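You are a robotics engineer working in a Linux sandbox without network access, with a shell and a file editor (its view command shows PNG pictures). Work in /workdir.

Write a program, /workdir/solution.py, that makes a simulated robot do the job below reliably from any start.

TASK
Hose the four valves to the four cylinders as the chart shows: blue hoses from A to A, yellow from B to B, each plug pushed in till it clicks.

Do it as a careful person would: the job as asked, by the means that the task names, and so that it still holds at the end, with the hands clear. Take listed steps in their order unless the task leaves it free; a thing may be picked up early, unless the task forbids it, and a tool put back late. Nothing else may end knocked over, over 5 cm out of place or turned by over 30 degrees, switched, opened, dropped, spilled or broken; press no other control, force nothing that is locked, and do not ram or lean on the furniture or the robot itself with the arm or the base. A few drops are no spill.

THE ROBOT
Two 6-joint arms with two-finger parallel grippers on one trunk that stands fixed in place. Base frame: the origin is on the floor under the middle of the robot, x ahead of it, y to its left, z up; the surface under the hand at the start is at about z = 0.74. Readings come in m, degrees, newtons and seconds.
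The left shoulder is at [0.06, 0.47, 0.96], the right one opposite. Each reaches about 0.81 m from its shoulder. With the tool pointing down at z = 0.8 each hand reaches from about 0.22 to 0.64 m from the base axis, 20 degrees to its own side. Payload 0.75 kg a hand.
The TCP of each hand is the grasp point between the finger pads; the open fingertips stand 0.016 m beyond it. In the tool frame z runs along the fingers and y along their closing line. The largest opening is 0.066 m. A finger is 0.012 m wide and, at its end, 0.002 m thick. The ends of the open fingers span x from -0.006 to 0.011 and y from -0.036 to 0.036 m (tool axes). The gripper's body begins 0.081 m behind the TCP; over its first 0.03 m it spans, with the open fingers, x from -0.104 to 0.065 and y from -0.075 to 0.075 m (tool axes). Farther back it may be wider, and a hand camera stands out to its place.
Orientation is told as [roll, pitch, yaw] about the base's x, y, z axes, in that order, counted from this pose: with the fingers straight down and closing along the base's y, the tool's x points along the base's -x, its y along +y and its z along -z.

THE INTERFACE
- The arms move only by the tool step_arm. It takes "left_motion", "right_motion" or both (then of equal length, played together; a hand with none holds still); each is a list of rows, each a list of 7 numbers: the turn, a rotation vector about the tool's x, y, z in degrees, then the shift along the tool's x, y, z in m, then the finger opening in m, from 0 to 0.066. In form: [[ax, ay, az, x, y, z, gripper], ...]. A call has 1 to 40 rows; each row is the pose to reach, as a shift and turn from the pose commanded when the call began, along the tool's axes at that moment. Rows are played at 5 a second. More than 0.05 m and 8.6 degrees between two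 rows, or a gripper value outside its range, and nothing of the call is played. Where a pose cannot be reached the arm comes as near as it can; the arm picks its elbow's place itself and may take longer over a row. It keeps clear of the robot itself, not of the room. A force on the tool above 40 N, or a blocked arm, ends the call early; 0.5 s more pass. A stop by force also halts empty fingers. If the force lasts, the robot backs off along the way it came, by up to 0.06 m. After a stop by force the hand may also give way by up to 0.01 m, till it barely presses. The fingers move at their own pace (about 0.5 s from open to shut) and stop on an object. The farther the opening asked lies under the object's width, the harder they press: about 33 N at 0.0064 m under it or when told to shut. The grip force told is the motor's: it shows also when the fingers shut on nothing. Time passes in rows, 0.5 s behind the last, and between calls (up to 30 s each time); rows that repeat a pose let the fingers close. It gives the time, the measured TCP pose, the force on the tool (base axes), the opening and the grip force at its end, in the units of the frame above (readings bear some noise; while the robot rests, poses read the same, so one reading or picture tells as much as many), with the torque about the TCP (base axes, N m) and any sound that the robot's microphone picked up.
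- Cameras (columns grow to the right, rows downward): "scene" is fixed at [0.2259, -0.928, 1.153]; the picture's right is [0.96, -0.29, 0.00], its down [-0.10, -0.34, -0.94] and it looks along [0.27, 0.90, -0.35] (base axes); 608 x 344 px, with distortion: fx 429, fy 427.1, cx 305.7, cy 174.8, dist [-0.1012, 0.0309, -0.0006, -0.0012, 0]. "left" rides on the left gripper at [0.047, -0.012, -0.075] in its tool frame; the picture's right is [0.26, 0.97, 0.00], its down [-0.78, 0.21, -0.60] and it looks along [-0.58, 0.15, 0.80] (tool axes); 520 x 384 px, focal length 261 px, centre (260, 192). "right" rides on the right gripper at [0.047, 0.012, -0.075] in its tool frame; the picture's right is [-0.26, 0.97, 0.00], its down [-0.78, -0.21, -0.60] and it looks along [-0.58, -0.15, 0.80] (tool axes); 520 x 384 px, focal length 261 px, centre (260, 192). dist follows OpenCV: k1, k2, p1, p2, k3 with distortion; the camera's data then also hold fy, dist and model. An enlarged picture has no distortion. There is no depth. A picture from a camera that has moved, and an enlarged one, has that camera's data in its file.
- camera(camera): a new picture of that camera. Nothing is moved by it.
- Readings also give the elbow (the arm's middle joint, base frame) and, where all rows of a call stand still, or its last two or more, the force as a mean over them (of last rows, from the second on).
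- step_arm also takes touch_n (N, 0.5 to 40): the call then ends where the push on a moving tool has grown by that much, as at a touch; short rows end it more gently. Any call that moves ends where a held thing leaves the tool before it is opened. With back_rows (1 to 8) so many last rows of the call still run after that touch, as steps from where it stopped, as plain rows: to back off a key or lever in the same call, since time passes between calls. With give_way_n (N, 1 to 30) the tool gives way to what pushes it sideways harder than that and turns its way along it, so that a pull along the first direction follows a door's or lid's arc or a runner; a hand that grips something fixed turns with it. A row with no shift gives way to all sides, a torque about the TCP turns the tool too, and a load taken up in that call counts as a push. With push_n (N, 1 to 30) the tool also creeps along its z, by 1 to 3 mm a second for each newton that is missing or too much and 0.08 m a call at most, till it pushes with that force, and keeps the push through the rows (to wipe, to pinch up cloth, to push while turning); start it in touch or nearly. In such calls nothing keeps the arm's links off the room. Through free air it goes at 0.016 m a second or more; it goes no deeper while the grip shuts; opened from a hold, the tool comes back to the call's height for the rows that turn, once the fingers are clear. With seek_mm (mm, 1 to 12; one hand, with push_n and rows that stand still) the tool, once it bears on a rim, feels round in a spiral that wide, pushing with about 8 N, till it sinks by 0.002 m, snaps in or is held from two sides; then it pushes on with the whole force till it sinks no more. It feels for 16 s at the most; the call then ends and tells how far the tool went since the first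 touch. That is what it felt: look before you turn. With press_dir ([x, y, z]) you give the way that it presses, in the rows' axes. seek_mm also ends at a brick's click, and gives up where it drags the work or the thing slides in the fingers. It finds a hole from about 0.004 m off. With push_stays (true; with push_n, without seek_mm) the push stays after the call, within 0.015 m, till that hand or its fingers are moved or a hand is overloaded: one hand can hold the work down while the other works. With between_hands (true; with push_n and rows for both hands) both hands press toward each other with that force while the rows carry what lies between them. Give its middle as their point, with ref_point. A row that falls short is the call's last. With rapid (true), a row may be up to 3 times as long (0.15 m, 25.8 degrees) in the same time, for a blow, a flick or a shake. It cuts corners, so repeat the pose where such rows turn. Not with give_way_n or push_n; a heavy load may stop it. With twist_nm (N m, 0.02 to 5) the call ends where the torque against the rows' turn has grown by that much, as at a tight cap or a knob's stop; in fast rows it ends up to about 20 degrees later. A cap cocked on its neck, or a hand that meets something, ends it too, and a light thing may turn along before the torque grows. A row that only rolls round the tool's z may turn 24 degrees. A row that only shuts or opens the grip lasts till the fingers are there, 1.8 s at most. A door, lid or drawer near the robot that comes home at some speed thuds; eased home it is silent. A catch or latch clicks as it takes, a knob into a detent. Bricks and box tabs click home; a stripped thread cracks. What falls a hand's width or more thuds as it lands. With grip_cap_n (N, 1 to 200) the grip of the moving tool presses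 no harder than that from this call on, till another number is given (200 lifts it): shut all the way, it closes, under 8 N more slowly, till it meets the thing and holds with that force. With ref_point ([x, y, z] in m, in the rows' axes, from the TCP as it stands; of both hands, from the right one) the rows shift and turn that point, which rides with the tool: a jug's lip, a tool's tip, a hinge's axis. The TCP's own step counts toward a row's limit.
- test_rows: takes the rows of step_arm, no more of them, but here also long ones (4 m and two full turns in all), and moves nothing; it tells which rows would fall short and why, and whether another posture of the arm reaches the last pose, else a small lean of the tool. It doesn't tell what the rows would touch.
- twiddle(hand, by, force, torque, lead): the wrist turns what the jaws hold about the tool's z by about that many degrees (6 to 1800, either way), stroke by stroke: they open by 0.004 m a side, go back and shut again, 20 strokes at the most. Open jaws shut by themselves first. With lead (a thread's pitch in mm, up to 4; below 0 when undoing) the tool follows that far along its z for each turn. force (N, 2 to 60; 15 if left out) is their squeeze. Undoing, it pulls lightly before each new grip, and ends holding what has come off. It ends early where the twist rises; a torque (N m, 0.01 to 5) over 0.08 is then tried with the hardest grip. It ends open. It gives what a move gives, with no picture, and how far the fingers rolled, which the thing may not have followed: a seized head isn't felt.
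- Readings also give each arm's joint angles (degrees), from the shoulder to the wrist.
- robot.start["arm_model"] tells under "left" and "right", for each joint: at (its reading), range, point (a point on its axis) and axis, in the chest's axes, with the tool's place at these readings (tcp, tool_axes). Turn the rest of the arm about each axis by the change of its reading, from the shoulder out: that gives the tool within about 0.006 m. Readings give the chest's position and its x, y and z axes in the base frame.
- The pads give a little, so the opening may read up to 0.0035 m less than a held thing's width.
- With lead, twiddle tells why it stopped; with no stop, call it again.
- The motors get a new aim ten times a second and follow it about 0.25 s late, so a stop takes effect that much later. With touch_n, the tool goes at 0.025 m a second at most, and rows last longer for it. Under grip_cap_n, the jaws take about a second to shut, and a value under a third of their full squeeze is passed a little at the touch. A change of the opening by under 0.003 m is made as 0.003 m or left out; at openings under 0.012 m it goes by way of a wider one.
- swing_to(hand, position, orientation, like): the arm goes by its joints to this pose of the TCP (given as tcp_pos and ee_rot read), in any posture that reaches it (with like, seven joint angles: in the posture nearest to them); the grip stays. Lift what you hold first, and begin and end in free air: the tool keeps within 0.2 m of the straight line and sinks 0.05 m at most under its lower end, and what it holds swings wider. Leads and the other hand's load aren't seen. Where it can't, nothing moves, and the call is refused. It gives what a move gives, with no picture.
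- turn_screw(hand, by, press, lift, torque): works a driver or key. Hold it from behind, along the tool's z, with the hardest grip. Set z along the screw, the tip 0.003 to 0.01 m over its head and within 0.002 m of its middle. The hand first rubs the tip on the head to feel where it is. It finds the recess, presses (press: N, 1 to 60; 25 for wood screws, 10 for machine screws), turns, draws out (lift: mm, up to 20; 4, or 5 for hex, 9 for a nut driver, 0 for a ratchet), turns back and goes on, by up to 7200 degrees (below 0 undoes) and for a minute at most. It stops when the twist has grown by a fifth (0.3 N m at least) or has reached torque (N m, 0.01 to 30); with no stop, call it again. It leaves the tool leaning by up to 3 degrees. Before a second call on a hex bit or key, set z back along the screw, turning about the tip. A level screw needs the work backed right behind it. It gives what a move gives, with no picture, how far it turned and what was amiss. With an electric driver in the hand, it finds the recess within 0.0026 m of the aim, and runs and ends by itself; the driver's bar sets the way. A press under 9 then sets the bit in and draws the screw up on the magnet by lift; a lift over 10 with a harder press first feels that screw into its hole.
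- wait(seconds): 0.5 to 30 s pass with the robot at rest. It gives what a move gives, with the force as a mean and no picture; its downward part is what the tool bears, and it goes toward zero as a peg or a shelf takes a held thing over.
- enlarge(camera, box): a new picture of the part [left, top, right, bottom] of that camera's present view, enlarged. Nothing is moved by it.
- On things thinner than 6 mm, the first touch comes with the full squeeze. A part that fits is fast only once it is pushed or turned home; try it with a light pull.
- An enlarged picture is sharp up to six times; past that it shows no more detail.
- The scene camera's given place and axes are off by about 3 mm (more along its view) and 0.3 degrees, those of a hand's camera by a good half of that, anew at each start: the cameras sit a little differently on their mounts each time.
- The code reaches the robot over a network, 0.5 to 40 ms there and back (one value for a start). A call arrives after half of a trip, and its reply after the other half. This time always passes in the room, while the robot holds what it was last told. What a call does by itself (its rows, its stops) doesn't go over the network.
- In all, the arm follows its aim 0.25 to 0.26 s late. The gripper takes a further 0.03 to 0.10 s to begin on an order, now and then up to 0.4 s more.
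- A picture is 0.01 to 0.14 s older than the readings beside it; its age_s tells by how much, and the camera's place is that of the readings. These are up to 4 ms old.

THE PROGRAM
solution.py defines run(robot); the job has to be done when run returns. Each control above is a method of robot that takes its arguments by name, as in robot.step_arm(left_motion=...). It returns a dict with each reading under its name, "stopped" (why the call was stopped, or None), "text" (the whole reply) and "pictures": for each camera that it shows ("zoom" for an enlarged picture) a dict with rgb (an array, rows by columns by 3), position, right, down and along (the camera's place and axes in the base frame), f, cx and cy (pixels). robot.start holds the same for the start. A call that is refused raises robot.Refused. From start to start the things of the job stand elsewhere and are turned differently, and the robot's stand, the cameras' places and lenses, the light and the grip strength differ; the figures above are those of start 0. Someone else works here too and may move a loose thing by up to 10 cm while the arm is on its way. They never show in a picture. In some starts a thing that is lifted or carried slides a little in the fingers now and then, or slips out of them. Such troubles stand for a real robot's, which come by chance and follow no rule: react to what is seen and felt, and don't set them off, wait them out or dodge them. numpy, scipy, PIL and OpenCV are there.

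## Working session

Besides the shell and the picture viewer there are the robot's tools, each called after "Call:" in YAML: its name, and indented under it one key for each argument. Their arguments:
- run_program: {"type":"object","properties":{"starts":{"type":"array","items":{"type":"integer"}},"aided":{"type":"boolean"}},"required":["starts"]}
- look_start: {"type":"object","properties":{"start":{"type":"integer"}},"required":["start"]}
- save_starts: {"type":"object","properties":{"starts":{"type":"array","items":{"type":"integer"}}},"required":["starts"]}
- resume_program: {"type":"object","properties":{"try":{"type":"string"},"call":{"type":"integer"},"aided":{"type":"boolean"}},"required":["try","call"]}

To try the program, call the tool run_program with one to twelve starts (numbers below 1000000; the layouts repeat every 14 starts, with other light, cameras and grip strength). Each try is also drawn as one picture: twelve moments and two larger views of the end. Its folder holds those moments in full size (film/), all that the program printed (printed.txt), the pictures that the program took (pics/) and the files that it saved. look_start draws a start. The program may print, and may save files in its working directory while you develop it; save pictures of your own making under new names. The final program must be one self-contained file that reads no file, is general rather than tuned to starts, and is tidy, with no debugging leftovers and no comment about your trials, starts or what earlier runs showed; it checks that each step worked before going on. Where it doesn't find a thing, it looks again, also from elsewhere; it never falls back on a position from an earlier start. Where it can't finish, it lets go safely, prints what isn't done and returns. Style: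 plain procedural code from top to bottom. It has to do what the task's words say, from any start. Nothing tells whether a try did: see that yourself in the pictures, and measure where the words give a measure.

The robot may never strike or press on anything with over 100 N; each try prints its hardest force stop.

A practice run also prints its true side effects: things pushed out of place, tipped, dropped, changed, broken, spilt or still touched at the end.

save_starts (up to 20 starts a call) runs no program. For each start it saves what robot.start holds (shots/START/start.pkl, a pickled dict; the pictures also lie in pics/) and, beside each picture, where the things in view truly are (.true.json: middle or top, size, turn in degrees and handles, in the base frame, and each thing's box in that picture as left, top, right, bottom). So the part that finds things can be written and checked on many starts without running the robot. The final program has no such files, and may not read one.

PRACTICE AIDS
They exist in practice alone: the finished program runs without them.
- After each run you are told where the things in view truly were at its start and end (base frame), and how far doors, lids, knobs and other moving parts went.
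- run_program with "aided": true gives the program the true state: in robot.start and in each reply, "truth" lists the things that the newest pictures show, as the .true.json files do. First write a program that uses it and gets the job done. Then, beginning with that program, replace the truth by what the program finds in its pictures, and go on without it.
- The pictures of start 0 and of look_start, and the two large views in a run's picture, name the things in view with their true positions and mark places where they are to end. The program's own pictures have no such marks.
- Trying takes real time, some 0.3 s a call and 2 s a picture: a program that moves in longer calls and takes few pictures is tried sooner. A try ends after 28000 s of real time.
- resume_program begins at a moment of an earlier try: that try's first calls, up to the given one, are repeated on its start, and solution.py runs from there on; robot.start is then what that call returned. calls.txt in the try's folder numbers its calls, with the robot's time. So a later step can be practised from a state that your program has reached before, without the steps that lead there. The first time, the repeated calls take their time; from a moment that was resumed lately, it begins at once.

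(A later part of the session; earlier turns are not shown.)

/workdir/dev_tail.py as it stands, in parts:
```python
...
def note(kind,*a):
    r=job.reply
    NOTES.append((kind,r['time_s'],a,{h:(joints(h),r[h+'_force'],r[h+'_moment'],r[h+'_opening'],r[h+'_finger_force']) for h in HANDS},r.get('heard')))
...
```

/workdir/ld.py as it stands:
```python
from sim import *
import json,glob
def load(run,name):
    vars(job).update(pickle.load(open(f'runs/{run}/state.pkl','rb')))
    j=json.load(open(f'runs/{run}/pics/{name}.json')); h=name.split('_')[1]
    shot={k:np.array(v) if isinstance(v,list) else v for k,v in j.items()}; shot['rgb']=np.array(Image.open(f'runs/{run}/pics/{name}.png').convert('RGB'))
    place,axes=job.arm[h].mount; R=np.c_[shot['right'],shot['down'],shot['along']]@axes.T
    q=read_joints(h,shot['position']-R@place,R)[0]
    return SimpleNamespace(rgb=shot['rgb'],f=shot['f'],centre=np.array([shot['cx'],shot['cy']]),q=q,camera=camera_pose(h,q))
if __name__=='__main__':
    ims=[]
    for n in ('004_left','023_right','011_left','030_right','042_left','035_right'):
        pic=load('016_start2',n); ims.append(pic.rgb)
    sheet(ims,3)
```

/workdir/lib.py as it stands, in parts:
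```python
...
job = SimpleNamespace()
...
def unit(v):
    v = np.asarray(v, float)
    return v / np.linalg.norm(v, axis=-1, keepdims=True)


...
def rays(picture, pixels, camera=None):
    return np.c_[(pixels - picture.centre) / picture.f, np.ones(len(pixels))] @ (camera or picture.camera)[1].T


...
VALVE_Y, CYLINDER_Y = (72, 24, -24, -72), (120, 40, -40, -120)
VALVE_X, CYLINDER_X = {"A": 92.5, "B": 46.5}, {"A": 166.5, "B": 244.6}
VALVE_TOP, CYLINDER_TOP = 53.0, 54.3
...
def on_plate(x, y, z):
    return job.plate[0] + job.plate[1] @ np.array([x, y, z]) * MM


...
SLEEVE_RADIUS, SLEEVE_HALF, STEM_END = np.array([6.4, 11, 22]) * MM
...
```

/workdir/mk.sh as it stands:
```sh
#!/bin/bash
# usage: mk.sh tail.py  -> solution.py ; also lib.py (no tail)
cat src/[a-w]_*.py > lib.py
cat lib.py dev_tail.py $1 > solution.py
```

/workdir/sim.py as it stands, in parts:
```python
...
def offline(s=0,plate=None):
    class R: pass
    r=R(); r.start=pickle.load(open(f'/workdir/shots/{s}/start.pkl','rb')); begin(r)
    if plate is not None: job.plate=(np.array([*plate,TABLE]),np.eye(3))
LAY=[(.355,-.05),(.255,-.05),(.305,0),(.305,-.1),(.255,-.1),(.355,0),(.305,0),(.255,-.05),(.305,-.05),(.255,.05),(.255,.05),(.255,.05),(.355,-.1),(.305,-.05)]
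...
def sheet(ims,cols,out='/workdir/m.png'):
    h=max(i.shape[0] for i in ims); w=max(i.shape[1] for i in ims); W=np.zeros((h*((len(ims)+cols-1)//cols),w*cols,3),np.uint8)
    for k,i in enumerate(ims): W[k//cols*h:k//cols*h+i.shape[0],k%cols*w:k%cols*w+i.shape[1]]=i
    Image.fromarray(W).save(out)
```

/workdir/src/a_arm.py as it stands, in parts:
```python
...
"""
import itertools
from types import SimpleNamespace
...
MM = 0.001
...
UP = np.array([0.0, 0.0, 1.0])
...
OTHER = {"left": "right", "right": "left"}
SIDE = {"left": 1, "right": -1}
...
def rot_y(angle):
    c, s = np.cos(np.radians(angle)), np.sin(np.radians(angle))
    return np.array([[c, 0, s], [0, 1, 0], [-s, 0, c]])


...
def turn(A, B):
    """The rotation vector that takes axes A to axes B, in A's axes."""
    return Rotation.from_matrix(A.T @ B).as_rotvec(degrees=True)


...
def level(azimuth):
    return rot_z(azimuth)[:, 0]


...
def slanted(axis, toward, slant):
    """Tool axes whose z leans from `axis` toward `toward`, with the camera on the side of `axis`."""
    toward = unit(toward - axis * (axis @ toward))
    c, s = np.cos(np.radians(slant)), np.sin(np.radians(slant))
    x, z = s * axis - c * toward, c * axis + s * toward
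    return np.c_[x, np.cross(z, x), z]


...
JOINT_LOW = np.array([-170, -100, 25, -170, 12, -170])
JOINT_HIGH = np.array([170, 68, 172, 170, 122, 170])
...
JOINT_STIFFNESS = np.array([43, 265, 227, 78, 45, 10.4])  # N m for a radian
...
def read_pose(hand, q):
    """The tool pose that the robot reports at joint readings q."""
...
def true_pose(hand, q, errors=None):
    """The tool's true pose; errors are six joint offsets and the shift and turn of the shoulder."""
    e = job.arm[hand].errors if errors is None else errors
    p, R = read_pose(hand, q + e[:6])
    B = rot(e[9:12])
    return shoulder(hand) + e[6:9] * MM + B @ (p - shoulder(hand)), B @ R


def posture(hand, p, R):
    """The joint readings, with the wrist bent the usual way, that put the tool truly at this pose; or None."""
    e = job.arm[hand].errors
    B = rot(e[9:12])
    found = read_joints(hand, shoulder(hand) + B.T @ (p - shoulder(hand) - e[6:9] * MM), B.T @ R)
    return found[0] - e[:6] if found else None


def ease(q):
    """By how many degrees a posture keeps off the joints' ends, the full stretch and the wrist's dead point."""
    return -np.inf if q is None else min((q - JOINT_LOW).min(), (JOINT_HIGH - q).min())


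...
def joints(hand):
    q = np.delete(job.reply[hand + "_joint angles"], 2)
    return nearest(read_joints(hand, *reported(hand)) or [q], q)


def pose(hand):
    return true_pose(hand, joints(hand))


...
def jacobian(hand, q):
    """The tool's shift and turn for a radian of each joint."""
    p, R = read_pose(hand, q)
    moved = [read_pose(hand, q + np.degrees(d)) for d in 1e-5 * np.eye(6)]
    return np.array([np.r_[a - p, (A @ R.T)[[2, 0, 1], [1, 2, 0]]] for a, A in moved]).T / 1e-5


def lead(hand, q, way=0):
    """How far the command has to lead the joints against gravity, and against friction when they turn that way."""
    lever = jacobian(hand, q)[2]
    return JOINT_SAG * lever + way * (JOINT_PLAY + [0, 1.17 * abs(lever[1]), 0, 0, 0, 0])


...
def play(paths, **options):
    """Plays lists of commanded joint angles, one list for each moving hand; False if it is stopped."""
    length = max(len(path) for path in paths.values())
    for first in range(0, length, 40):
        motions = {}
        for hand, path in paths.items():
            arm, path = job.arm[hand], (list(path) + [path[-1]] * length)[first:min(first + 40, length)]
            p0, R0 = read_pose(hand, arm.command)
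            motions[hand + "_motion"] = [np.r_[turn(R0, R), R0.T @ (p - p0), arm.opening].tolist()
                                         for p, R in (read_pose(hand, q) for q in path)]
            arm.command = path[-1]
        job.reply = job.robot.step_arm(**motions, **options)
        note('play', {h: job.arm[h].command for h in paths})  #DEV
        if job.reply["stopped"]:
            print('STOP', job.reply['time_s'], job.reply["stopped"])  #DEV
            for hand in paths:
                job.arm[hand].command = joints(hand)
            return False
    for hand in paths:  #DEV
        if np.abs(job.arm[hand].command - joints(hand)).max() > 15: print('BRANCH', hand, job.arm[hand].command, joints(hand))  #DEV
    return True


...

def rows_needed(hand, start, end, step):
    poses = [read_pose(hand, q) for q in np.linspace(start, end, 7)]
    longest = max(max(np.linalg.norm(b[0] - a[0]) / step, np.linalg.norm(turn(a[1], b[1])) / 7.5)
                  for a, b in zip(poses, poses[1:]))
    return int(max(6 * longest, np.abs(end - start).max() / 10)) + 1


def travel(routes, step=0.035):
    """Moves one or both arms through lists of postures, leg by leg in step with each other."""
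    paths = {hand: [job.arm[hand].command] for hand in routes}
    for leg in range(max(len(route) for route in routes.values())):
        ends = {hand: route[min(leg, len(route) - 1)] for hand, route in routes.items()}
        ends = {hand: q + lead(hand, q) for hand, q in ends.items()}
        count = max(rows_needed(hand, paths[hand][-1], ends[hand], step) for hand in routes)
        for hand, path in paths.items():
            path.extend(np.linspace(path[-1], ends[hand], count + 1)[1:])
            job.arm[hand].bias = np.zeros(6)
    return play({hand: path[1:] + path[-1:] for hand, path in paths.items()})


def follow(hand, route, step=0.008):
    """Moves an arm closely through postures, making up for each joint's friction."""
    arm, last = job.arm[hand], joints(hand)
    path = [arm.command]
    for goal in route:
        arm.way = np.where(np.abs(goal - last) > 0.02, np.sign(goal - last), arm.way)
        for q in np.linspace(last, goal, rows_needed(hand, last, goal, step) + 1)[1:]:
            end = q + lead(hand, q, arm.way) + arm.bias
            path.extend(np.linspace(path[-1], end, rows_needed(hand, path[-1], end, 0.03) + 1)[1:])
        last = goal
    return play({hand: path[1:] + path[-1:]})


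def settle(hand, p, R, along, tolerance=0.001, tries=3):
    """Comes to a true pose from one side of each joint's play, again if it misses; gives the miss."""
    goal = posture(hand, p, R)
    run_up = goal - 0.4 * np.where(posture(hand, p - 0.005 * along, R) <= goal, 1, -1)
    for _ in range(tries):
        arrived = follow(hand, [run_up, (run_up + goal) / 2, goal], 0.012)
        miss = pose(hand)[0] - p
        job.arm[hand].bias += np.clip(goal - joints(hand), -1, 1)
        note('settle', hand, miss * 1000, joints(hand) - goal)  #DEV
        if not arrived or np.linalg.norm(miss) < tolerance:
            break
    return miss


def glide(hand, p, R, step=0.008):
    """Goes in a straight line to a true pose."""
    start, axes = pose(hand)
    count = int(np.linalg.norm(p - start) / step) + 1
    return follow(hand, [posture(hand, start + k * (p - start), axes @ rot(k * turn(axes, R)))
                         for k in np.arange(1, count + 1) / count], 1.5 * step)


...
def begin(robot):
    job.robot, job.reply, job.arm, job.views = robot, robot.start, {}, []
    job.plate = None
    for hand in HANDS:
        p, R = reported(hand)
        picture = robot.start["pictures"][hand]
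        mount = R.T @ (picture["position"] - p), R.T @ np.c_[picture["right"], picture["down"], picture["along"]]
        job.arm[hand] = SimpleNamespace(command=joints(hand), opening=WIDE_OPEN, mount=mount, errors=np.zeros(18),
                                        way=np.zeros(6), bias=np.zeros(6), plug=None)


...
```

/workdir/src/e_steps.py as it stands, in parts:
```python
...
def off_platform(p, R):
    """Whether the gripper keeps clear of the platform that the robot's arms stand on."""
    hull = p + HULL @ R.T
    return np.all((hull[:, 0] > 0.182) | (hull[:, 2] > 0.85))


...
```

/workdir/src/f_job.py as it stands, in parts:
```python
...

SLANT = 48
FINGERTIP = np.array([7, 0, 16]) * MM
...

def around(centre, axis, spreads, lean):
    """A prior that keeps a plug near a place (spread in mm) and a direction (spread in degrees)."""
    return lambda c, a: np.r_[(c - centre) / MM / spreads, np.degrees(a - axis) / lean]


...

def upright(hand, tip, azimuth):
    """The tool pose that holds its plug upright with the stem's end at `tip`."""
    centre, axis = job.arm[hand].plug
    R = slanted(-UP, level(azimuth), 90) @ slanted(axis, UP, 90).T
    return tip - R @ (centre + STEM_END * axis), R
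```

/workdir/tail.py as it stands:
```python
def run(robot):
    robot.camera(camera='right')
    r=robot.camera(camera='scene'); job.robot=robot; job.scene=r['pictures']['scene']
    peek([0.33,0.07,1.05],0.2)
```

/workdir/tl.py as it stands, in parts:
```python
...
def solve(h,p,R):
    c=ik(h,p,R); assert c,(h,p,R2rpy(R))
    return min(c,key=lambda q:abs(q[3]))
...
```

View /workdir/m.png

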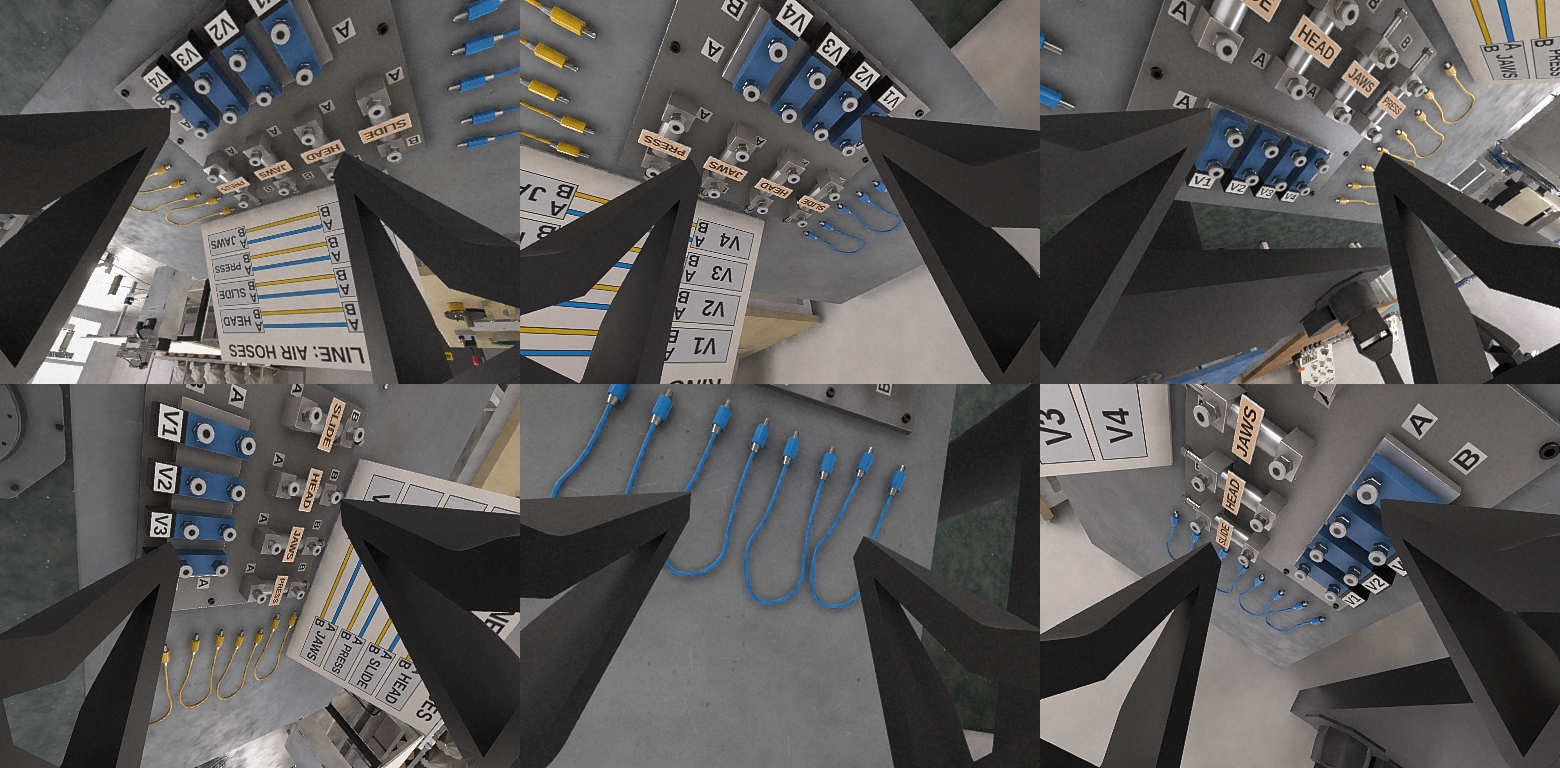

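```bash
cd /workdir && cat > t.py <<'E'
from ld import *
def tri(obs):
    A=np.zeros((3,3)); b=np.zeros(3)
    for n,u in obs:
        pic=load('016_start2',n); d=unit(rays(pic,np.array([u],float))[0]); M=np.eye(3)-np.outer(d,d); A+=M; b+=M@pic.camera[0]
    return (np.linalg.solve(A,b)-job.plate[0])@job.plate[1]*1000
print('bottom right',tri([('004_left',(202,223)),('011_left',(423,80)),('030_right',(287,270))]))
print('bottom left',tri([('023_right',(240,222)),('030_right',(360,76)),('035_right',(132,81))]))
# scene views over layouts
ims=[]
for s in (0,1,3,9,12,2):
    st=pickle.load(open(f'shots/{s}/start.pkl','rb')); p=st['pictures']['scene']
    print(s,LAY[s],np.round(p['position'],3),{k:v for k,v in p.items() if k in('f','dist')})
    ims.append(p['rgb'][:,150:])
sheet(ims,3)
E
python3 t.py
```

```text
bottom right [ 320.8124 -309.741    -2.4398]
bottom left [326.1884  97.2473   3.1652]
0 (0.355, -0.05) [ 0.226 -0.928  1.153] {'f': 429.0, 'dist': array([-0.1012,  0.0309, -0.0006, -0.0012,  0.    ])}
1 (0.255, -0.05) [ 0.15  -0.919  1.098] {'f': 412.5, 'dist': array([-0.1012,  0.0309, -0.0006, -0.0012,  0.    ])}
3 (0.305, -0.1) [-0.018 -0.835  1.248] {'f': 379.6, 'dist': array([-0.1012,  0.0309, -0.0006, -0.0012,  0.    ])}
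9 (0.255, 0.05) [ 0.182 -0.813  1.078] {'f': 403.7, 'dist': array([-0.1012,  0.0309, -0.0006, -0.0012,  0.    ])}
12 (0.355, -0.1) [ 0.34  -0.954  1.072] {'f': 409.2, 'dist': array([-0.1012,  0.0309, -0.0006, -0.0012,  0.    ])}
2 (0.305, 0) [ 0.136 -0.845  1.229] {'f': 419.7, 'dist': array([-0.1012,  0.0309, -0.0006, -0.0012,  0.    ])}
```

View /workdir/m.png

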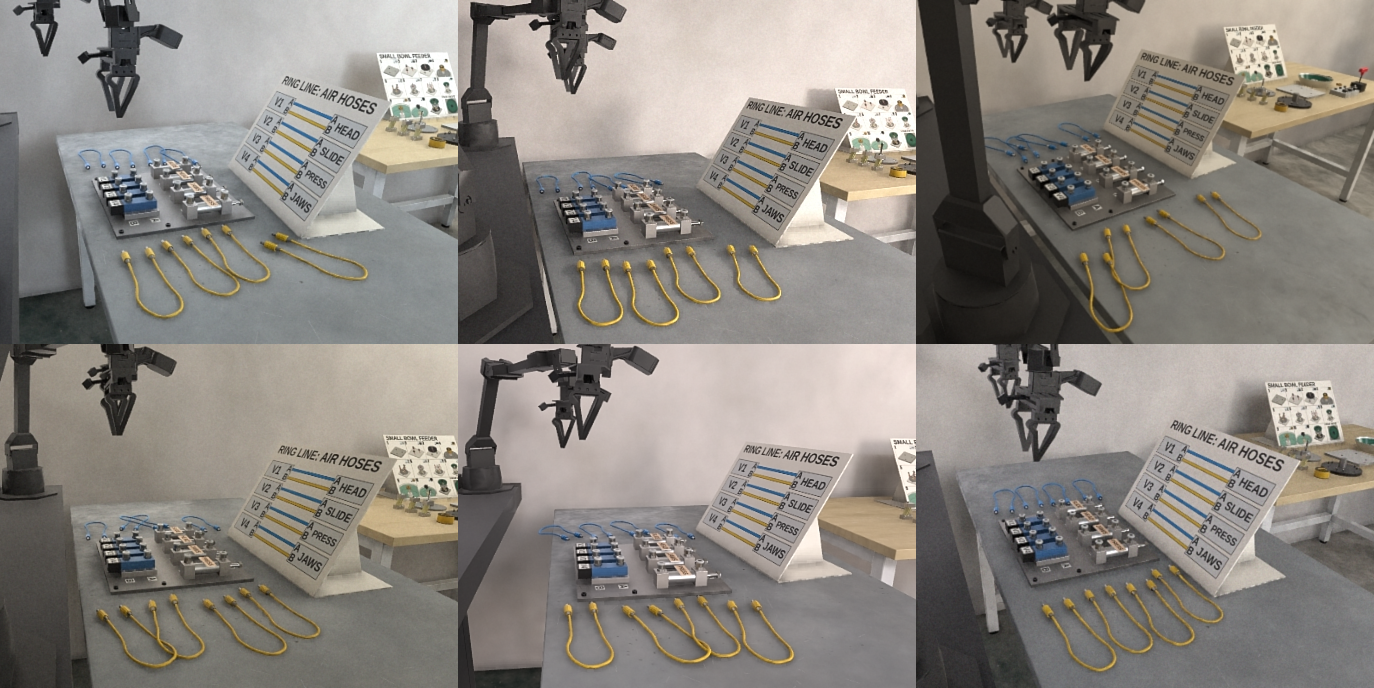

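```bash
cd /workdir && python3 - <<'E'
s=open('src/a_arm.py').read()
a=s.index('def travel('); b=s.index('def follow(')
s=s[:a]+'''def straight(hand, start, end, count):
    """Postures between two that keep the TCP on a straight line while the wrist's joints turn evenly."""
    path = np.linspace(start, end, count + 1)[1:]
    for q, goal in zip(path, np.linspace(read_pose(hand, start)[0], read_pose(hand, end)[0], count + 1)[1:]):
        for _ in range(3):
            J = jacobian(hand, q)[:3, :3]
            q[:3] += np.degrees(np.linalg.solve(J.T @ J + 0.003 * np.eye(3), J.T @ (goal - read_pose(hand, q)[0])))
            q[:3] = np.clip(q[:3], np.minimum(JOINT_LOW, end)[:3], np.maximum(JOINT_HIGH, end)[:3])
    return path


def travel(routes, step=0.035):
    """Moves one or both arms through lists of postures, leg by leg in step with each other."""
    paths = {hand: [job.arm[hand].command] for hand in routes}
    for leg in range(max(len(route) for route in routes.values())):
        ends = {hand: route[min(leg, len(route) - 1)] for hand, route in routes.items()}
        ends = {hand: q + lead(hand, q) for hand, q in ends.items()}
        count = max(rows_needed(hand, paths[hand][-1], ends[hand], step) for hand in routes)
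        while True:
            legs = {hand: [path[-1], *straight(hand, path[-1], ends[hand], count)] for hand, path in paths.items()}
            if all(row_size(hand, a, b, 1.3 * step) < 1 for hand in legs for a, b in zip(legs[hand], legs[hand][1:])):
                break
            count += count // 4 + 1
        for hand, path in paths.items():
            path.extend(legs[hand][1:])
            job.arm[hand].bias = np.zeros(6)
    return play({hand: path[1:] + path[-1:] for hand, path in paths.items()})


'''+s[b:]
a=s.index('def rows_needed('); b=s.index('def straight(')
s=s[:a]+'''def row_size(hand, start, end, step):
    (a, A), (b, B) = read_pose(hand, start), read_pose(hand, end)
    return max(np.linalg.norm(b - a) / step, np.linalg.norm(turn(A, B)) / 8, np.abs(end - start).max() / 12)


def rows_needed(hand, start, end, step):
    path = np.linspace(start, end, 5)
    return int(4.2 * max(row_size(hand, a, b, step) for a, b in zip(path, path[1:]))) + 1


'''+s[b:]
a=s.index('def settle('); b=s.index('def glide(')
s=s[:a]+'''def settle(hand, p, R, along):
    """Comes to a true pose with each joint turning the way it will go on along that direction."""
    goal = posture(hand, p, R)
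    run_up = goal - 0.4 * np.where(posture(hand, p - 0.005 * along, R) <= goal, 1, -1)
    follow(hand, [run_up, (run_up + goal) / 2, goal], 0.012)
    note('settle', hand, (pose(hand)[0] - p) * 1000, joints(hand) - goal)  #DEV
    job.arm[hand].bias += 0.4 * np.clip(goal - joints(hand), -1, 1)


def press(hand, q, point, force, rows=3):
    """Leads the joints past a posture so far that a force, and no twist, bears on a point."""
    arm = job.arm[hand]
    torques = jacobian(hand, q).T @ np.r_[force, np.cross(point - true_pose(hand, q)[0], force)]
    end = q + lead(hand, q, np.sign(torques)) + arm.bias + np.degrees(torques / JOINT_STIFFNESS)
    rows = max(rows, rows_needed(hand, arm.command, end, 0.015))
    return play({hand: np.linspace(arm.command, end, rows + 1)[1:]})


'''+s[b:]
s=s.replace('''        if job.reply["stopped"]:
            print(''','''        job.sounds += job.reply.get("heard") or ""
        if job.reply["stopped"]:
            print(''').replace("    job.plate = None\n","    job.plate, job.sounds = None, \"\"\n")
open('src/a_arm.py','w').write(s)

s=open('src/e_steps.py').read()
s+='''

# ---------------------------------------------------------------- planning

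SLANTS = (48, 56)
FINGERTIP = np.array([7, 0, 16]) * MM
AJAR = 0.024
COLOURS = {"A": "blue", "B": "yellow"}
PORTS = [(kind, k, letter) for kind in ("valve", "cylinder") for k in range(4) for letter in "AB"]


def port_place(port):
    kind, k, letter = port
    if kind == "valve":
        return on_plate(VALVE_X[letter], VALVE_Y[k], VALVE_TOP)
    return on_plate(CYLINDER_X[letter], CYLINDER_Y[k], CYLINDER_TOP)


def held_at(slant, deeper=0.0):
    """A plug's middle and axis in the tool frame when it is held at this slant."""
    axis = rot_y(slant)[:, 2]
    return FINGERTIP - 4 * MM * axis + deeper * rot_y(slant)[:, 0], axis


def upright(held, tip, azimuth):
    """The tool pose that holds a plug upright with the stem's end at `tip`."""
    centre, axis = held
    R = slanted(-UP, level(azimuth), 90) @ slanted(axis, UP, 90).T
    return tip - R @ (centre + STEM_END * axis), R


def gripper_balls(hand):
    """Middles, in the tool frame, and radii of balls that cover the camera, the bar and the half-open fingers."""
    balls = [(52, -14 * SIDE[hand], -86, 21)] + [(0, y, -105, 32) for y in (-50, 0, 50)]
    balls += [(2.5, s * (AJAR / 2 / MM + 1.5 + 0.22 * back), 16 - back, 5.5 + 0.22 * back)
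              for s in (-1, 1) for back in (15, 30, 45, 60)]
    return np.array(balls)[:, :3] * MM, np.array(balls)[:, 3] * MM


def approaches(hand, port, held):
    """Azimuths from which a hand can plug a port, the cost of each, and what a plug in each other port adds."""
    place, others = port_place(port), np.array([port_place(other) for other in PORTS])
    (middles, radii), found = gripper_balls(hand), []
    for azimuth in np.arange(-95, 1, 5) * SIDE[hand]:
        p, R = upright(held, place - 0.011 * UP, azimuth)
        room = min(ease(posture(hand, p + height * UP, R)) for height in (0, 0.06))
        if room < 0 or not off_platform(p, R):
            continue
        offsets = (p + middles @ R.T)[:, None] - others

        def crowding(height, radius):
            gaps = np.hypot(np.linalg.norm(offsets[..., :2], axis=2), np.maximum(offsets[..., 2] - height, 0))
            return np.maximum(6 - ((gaps - radii[:, None]).min(0) - radius) / MM, 0) ** 2

        sight = np.linspace(place, p + R @ job.arm[hand].mount[0], 12)[3:, None, :2] - others[:, :2]
        hiding = np.maximum(14 - np.linalg.norm(sight, axis=2).min(0) / MM, 0) ** 2
        added = (crowding(0.024, SLEEVE_RADIUS) + 0.05 * crowding(0.06, 0.004) + hiding) * [o != port for o in PORTS]
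        found.append((azimuth, 0.3 * max(12 - room, 0) ** 2 + crowding(-0.008, 0.008).clip(0, 400)[
            [o != port for o in PORTS]].sum(), added))
    return [np.array(column) for column in zip(*found)]


def best_approach(options, taken):
    """The cost and azimuth of the best approach while these ports have plugs in them."""
    if not options:
        return 1e6, None
    azimuths, costs, added = options
    costs = costs + added @ [port in taken for port in PORTS]
    return costs.min(), azimuths[costs.argmin()]


def plan(links):
    """Orders the hoses so that the hands meet no earlier plug; gives (hand, port, slant) twice for each."""
    options = {(hand, port, slant): approaches(hand, port, held_at(slant))
               for hand in HANDS for link in links for port in link for slant in SLANTS}

    def end(hand, port, taken):
        cost, slant = min((best_approach(options[hand, port, slant], taken)[0] + 4 * (slant - SLANTS[0]), slant)
                          for slant in SLANTS)
        return cost, (hand, port, slant)

    @functools.cache
    def rest(left):
        if not left:
            return 0, []
        taken, choices = set(job.seated).union(*(link for link in links if link not in left)), []
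        for link in left:
            later_cost, later = rest(tuple(other for other in left if other != link))
            for hand, ports in itertools.product(HANDS, (link, link[::-1])):
                first, second = end(hand, ports[0], taken), end(OTHER[hand], ports[1], taken | {ports[0]})
                choices.append((first[0] + second[0] + later_cost, [(first[1], second[1])] + later))
        return min(choices, key=lambda choice: choice[0])

    print('plan cost', round(rest(tuple(links))[0]))  #DEV
    return rest(tuple(links))[1]
'''
open('src/e_steps.py','w').write(s)
s=open('src/a_arm.py').read().replace('import itertools','import functools\nimport itertools'); open('src/a_arm.py','w').write(s)
s=open('src/f_job.py').read()
a=s.index('SLANT = 48'); b=s.index('def around(')
s=s[:a]+'\n'+s[b:s.index('def upright')]
open('src/f_job.py','w').write(s)
E
./mk.sh tail.py; cat > t.py <<'E'
from sim import *
import time
links=[(('valve',v,l),('cylinder',c,l)) for v,c in enumerate((1,0,3,2)) for l in 'AB']
for xy in [(x,y) for x in (.255,.305,.355) for y in (-.1,-.05,0,.05)]:
    offline(0,xy); job.seated=set(); t=time.time(); P=plan(links); taken=set(); line=''
    for ends in P:
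        for h,port,sl in ends:
            c,az=best_approach(approaches(h,port,held_at(sl)),taken); taken.add(port)
            line+=f"{h[0]}{port[0][0]}{port[1]}{port[2]}{'*' if sl>48 else ''}:{az}({c:.0f}) "
        line+='| '
    print(xy,round(time.time()-t,1),line)
E
python3 t.py
```

```text
plan cost 0
(0.255, -0.1) 0.5 lv0A:-95(0) rc1A:95(0) | lv3A:-50(0) rc2A:95(0) | lv2A:-40(0) rc3A:95(0) | lv0B:-95(0) rc1B:95(0) | lc0A:-95(0) rv1A:20(0) | lv3B:-50(0) rc2B:95(0) | lc0B:-95(0) rv1B:35(0) | lv2B:-20(0) rc3B:95(0) | 
plan cost 0
(0.255, -0.05) 0.5 lv0A:-95(0) rc1A:95(0) | lv0B:-95(0) rc1B:95(0) | lc0A:-95(0) rv1A:95(0) | lv3A:-40(0) rc2A:95(0) | lv2A:-20(0) rc3A:95(0) | lc0B:-95(0) rv1B:35(0) | lv3B:-40(0) rc2B:95(0) | lv2B:-20(0) rc3B:95(0) | 
plan cost 0
(0.255, 0) 0.5 lv0A:-95(0) rc1A:95(0) | lv0B:-95(0) rc1B:80(0) | lc0A:-95(0) rv1A:95(0) | lv3A:-35(0) rc2A:95(0) | lv2A:-20(0) rc3A:95(0) | lc0B:-95(0) rv1B:35(0) | lv3B:-40(0) rc2B:95(0) | lv2B:-20(0) rc3B:95(0) | 
plan cost 0
(0.255, 0.05) 0.5 lv0A:-95(0) rc1A:95(0) | lc1B:-95(0) rv0B:95(0) | lc0A:-95(0) rv1A:95(0) | lv3A:-35(0) rc2A:95(0) | lv2A:-20(0) rc3A:95(0) | lc0B:-95(0) rv1B:40(0) | lv3B:-35(0) rc2B:90(0) | lv2B:-20(0) rc3B:95(0) | 
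plan cost 5
(0.305, -0.1) 0.5 lv0A:-95(0) rc1A:95(0) | lv3A:-60(5) rc2A:95(0) | lv2A:-40(0) rc3A:95(0) | lv0B:-95(0) rc1B:90(0) | lc0A:-95(0) rv1A:20(0) | lv3B:-50(0) rc2B:95(0) | lv2B:-40(0) rc3B:95(0) | lc0B:-80(0) rv1B:20(0) | 
plan cost 0
(0.305, -0.05) 0.5 lv0A:-95(0) rc1A:95(0) | lv0B:-95(0) rc1B:75(0) | lc0A:-95(0) rv1A:95(0) | lv3A:-40(0) rc2A:95(0) | lv2A:-20(0) rc3A:95(0) | lc0B:-90(0) rv1B:30(0) | lv3B:-40(0) rc2B:95(0) | lv2B:-20(0) rc3B:95(0) | 
plan cost 0
(0.305, 0) 0.5 lv0A:-95(0) rc1A:90(0) | lc1B:-85(0) rv0B:95(0) | lc0A:-95(0) rv1A:95(0) | lv3A:-30(0) rc2A:95(0) | lv3B:-35(0) rc2B:85(0) | lv2A:-20(0) rc3A:95(0) | lc0B:-95(0) rv1B:30(0) | lv2B:-20(0) rc3B:95(0) | 
plan cost 0
(0.305, 0.05) 0.5 lv0A:-95(0) rc1A:75(0) | lc1B:-95(0) rv0B:95(0) | lc0A:-95(0) rv1A:95(0) | lv3A:-30(0) rc2A:95(0) | lv3B:-30(0) rc2B:70(0) | lv2A:-20(0) rc3A:95(0) | lc0B:-95(0) rv1B:35(0) | lv2B:-20(0) rc3B:90(0) | 
plan cost 64
(0.355, -0.1) 0.5 lv3A*:-50(24) rc2A:95(0) | lv3B:-60(7) rc2B:80(0) | lv2A:-70(1) rc3A:95(0) | lv0B:-95(0) rc1B:5(0) | lc1A:-65(0) rv0A:75(0) | lc0A:-90(0) rv1A:20(0) | lv2B:-40(0) rc3B:90(0) | lc0B:-55(0) rv1B:20(0) | 
plan cost 1
(0.355, -0.05) 0.5 lv0A:-95(0) rc1A:90(0) | lv0B:-95(0) rc1B:55(1) | lv3A:-70(1) rc2A:95(0) | lc0A:-95(0) rv1A:75(0) | lv3B:-40(0) rc2B:75(0) | lv2A:-20(0) rc3A:95(0) | lc0B:-70(0) rv1B:25(0) | lv2B:-20(0) rc3B:85(0) | 
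plan cost 0
(0.355, 0) 0.5 lv0A:-95(0) rc1A:70(0) | lc1B:-60(0) rv0B:95(0) | lc0A:-95(0) rv1A:95(0) | lv3A:-30(0) rc2A:95(0) | lv3B:-30(0) rc2B:60(0) | lv2A:-20(0) rc3A:95(0) | lc0B:-80(0) rv1B:30(0) | lv2B:-20(0) rc3B:80(0) | 
plan cost 1
(0.355, 0.05) 0.5 lv3A:-95(0) rc2A:85(0) | lc2B:-55(1) rv3B:95(0) | lc1A:-95(0) rv0A:70(1) | lc1B:-75(0) rv0B:85(0) | lc0A:-95(0) rv1A:20(0) | lv2A:-20(0) rc3A:95(0) | lc0B:-85(0) rv1B:30(0) | lv2B:-20(0) rc3B:70(0) | 
```

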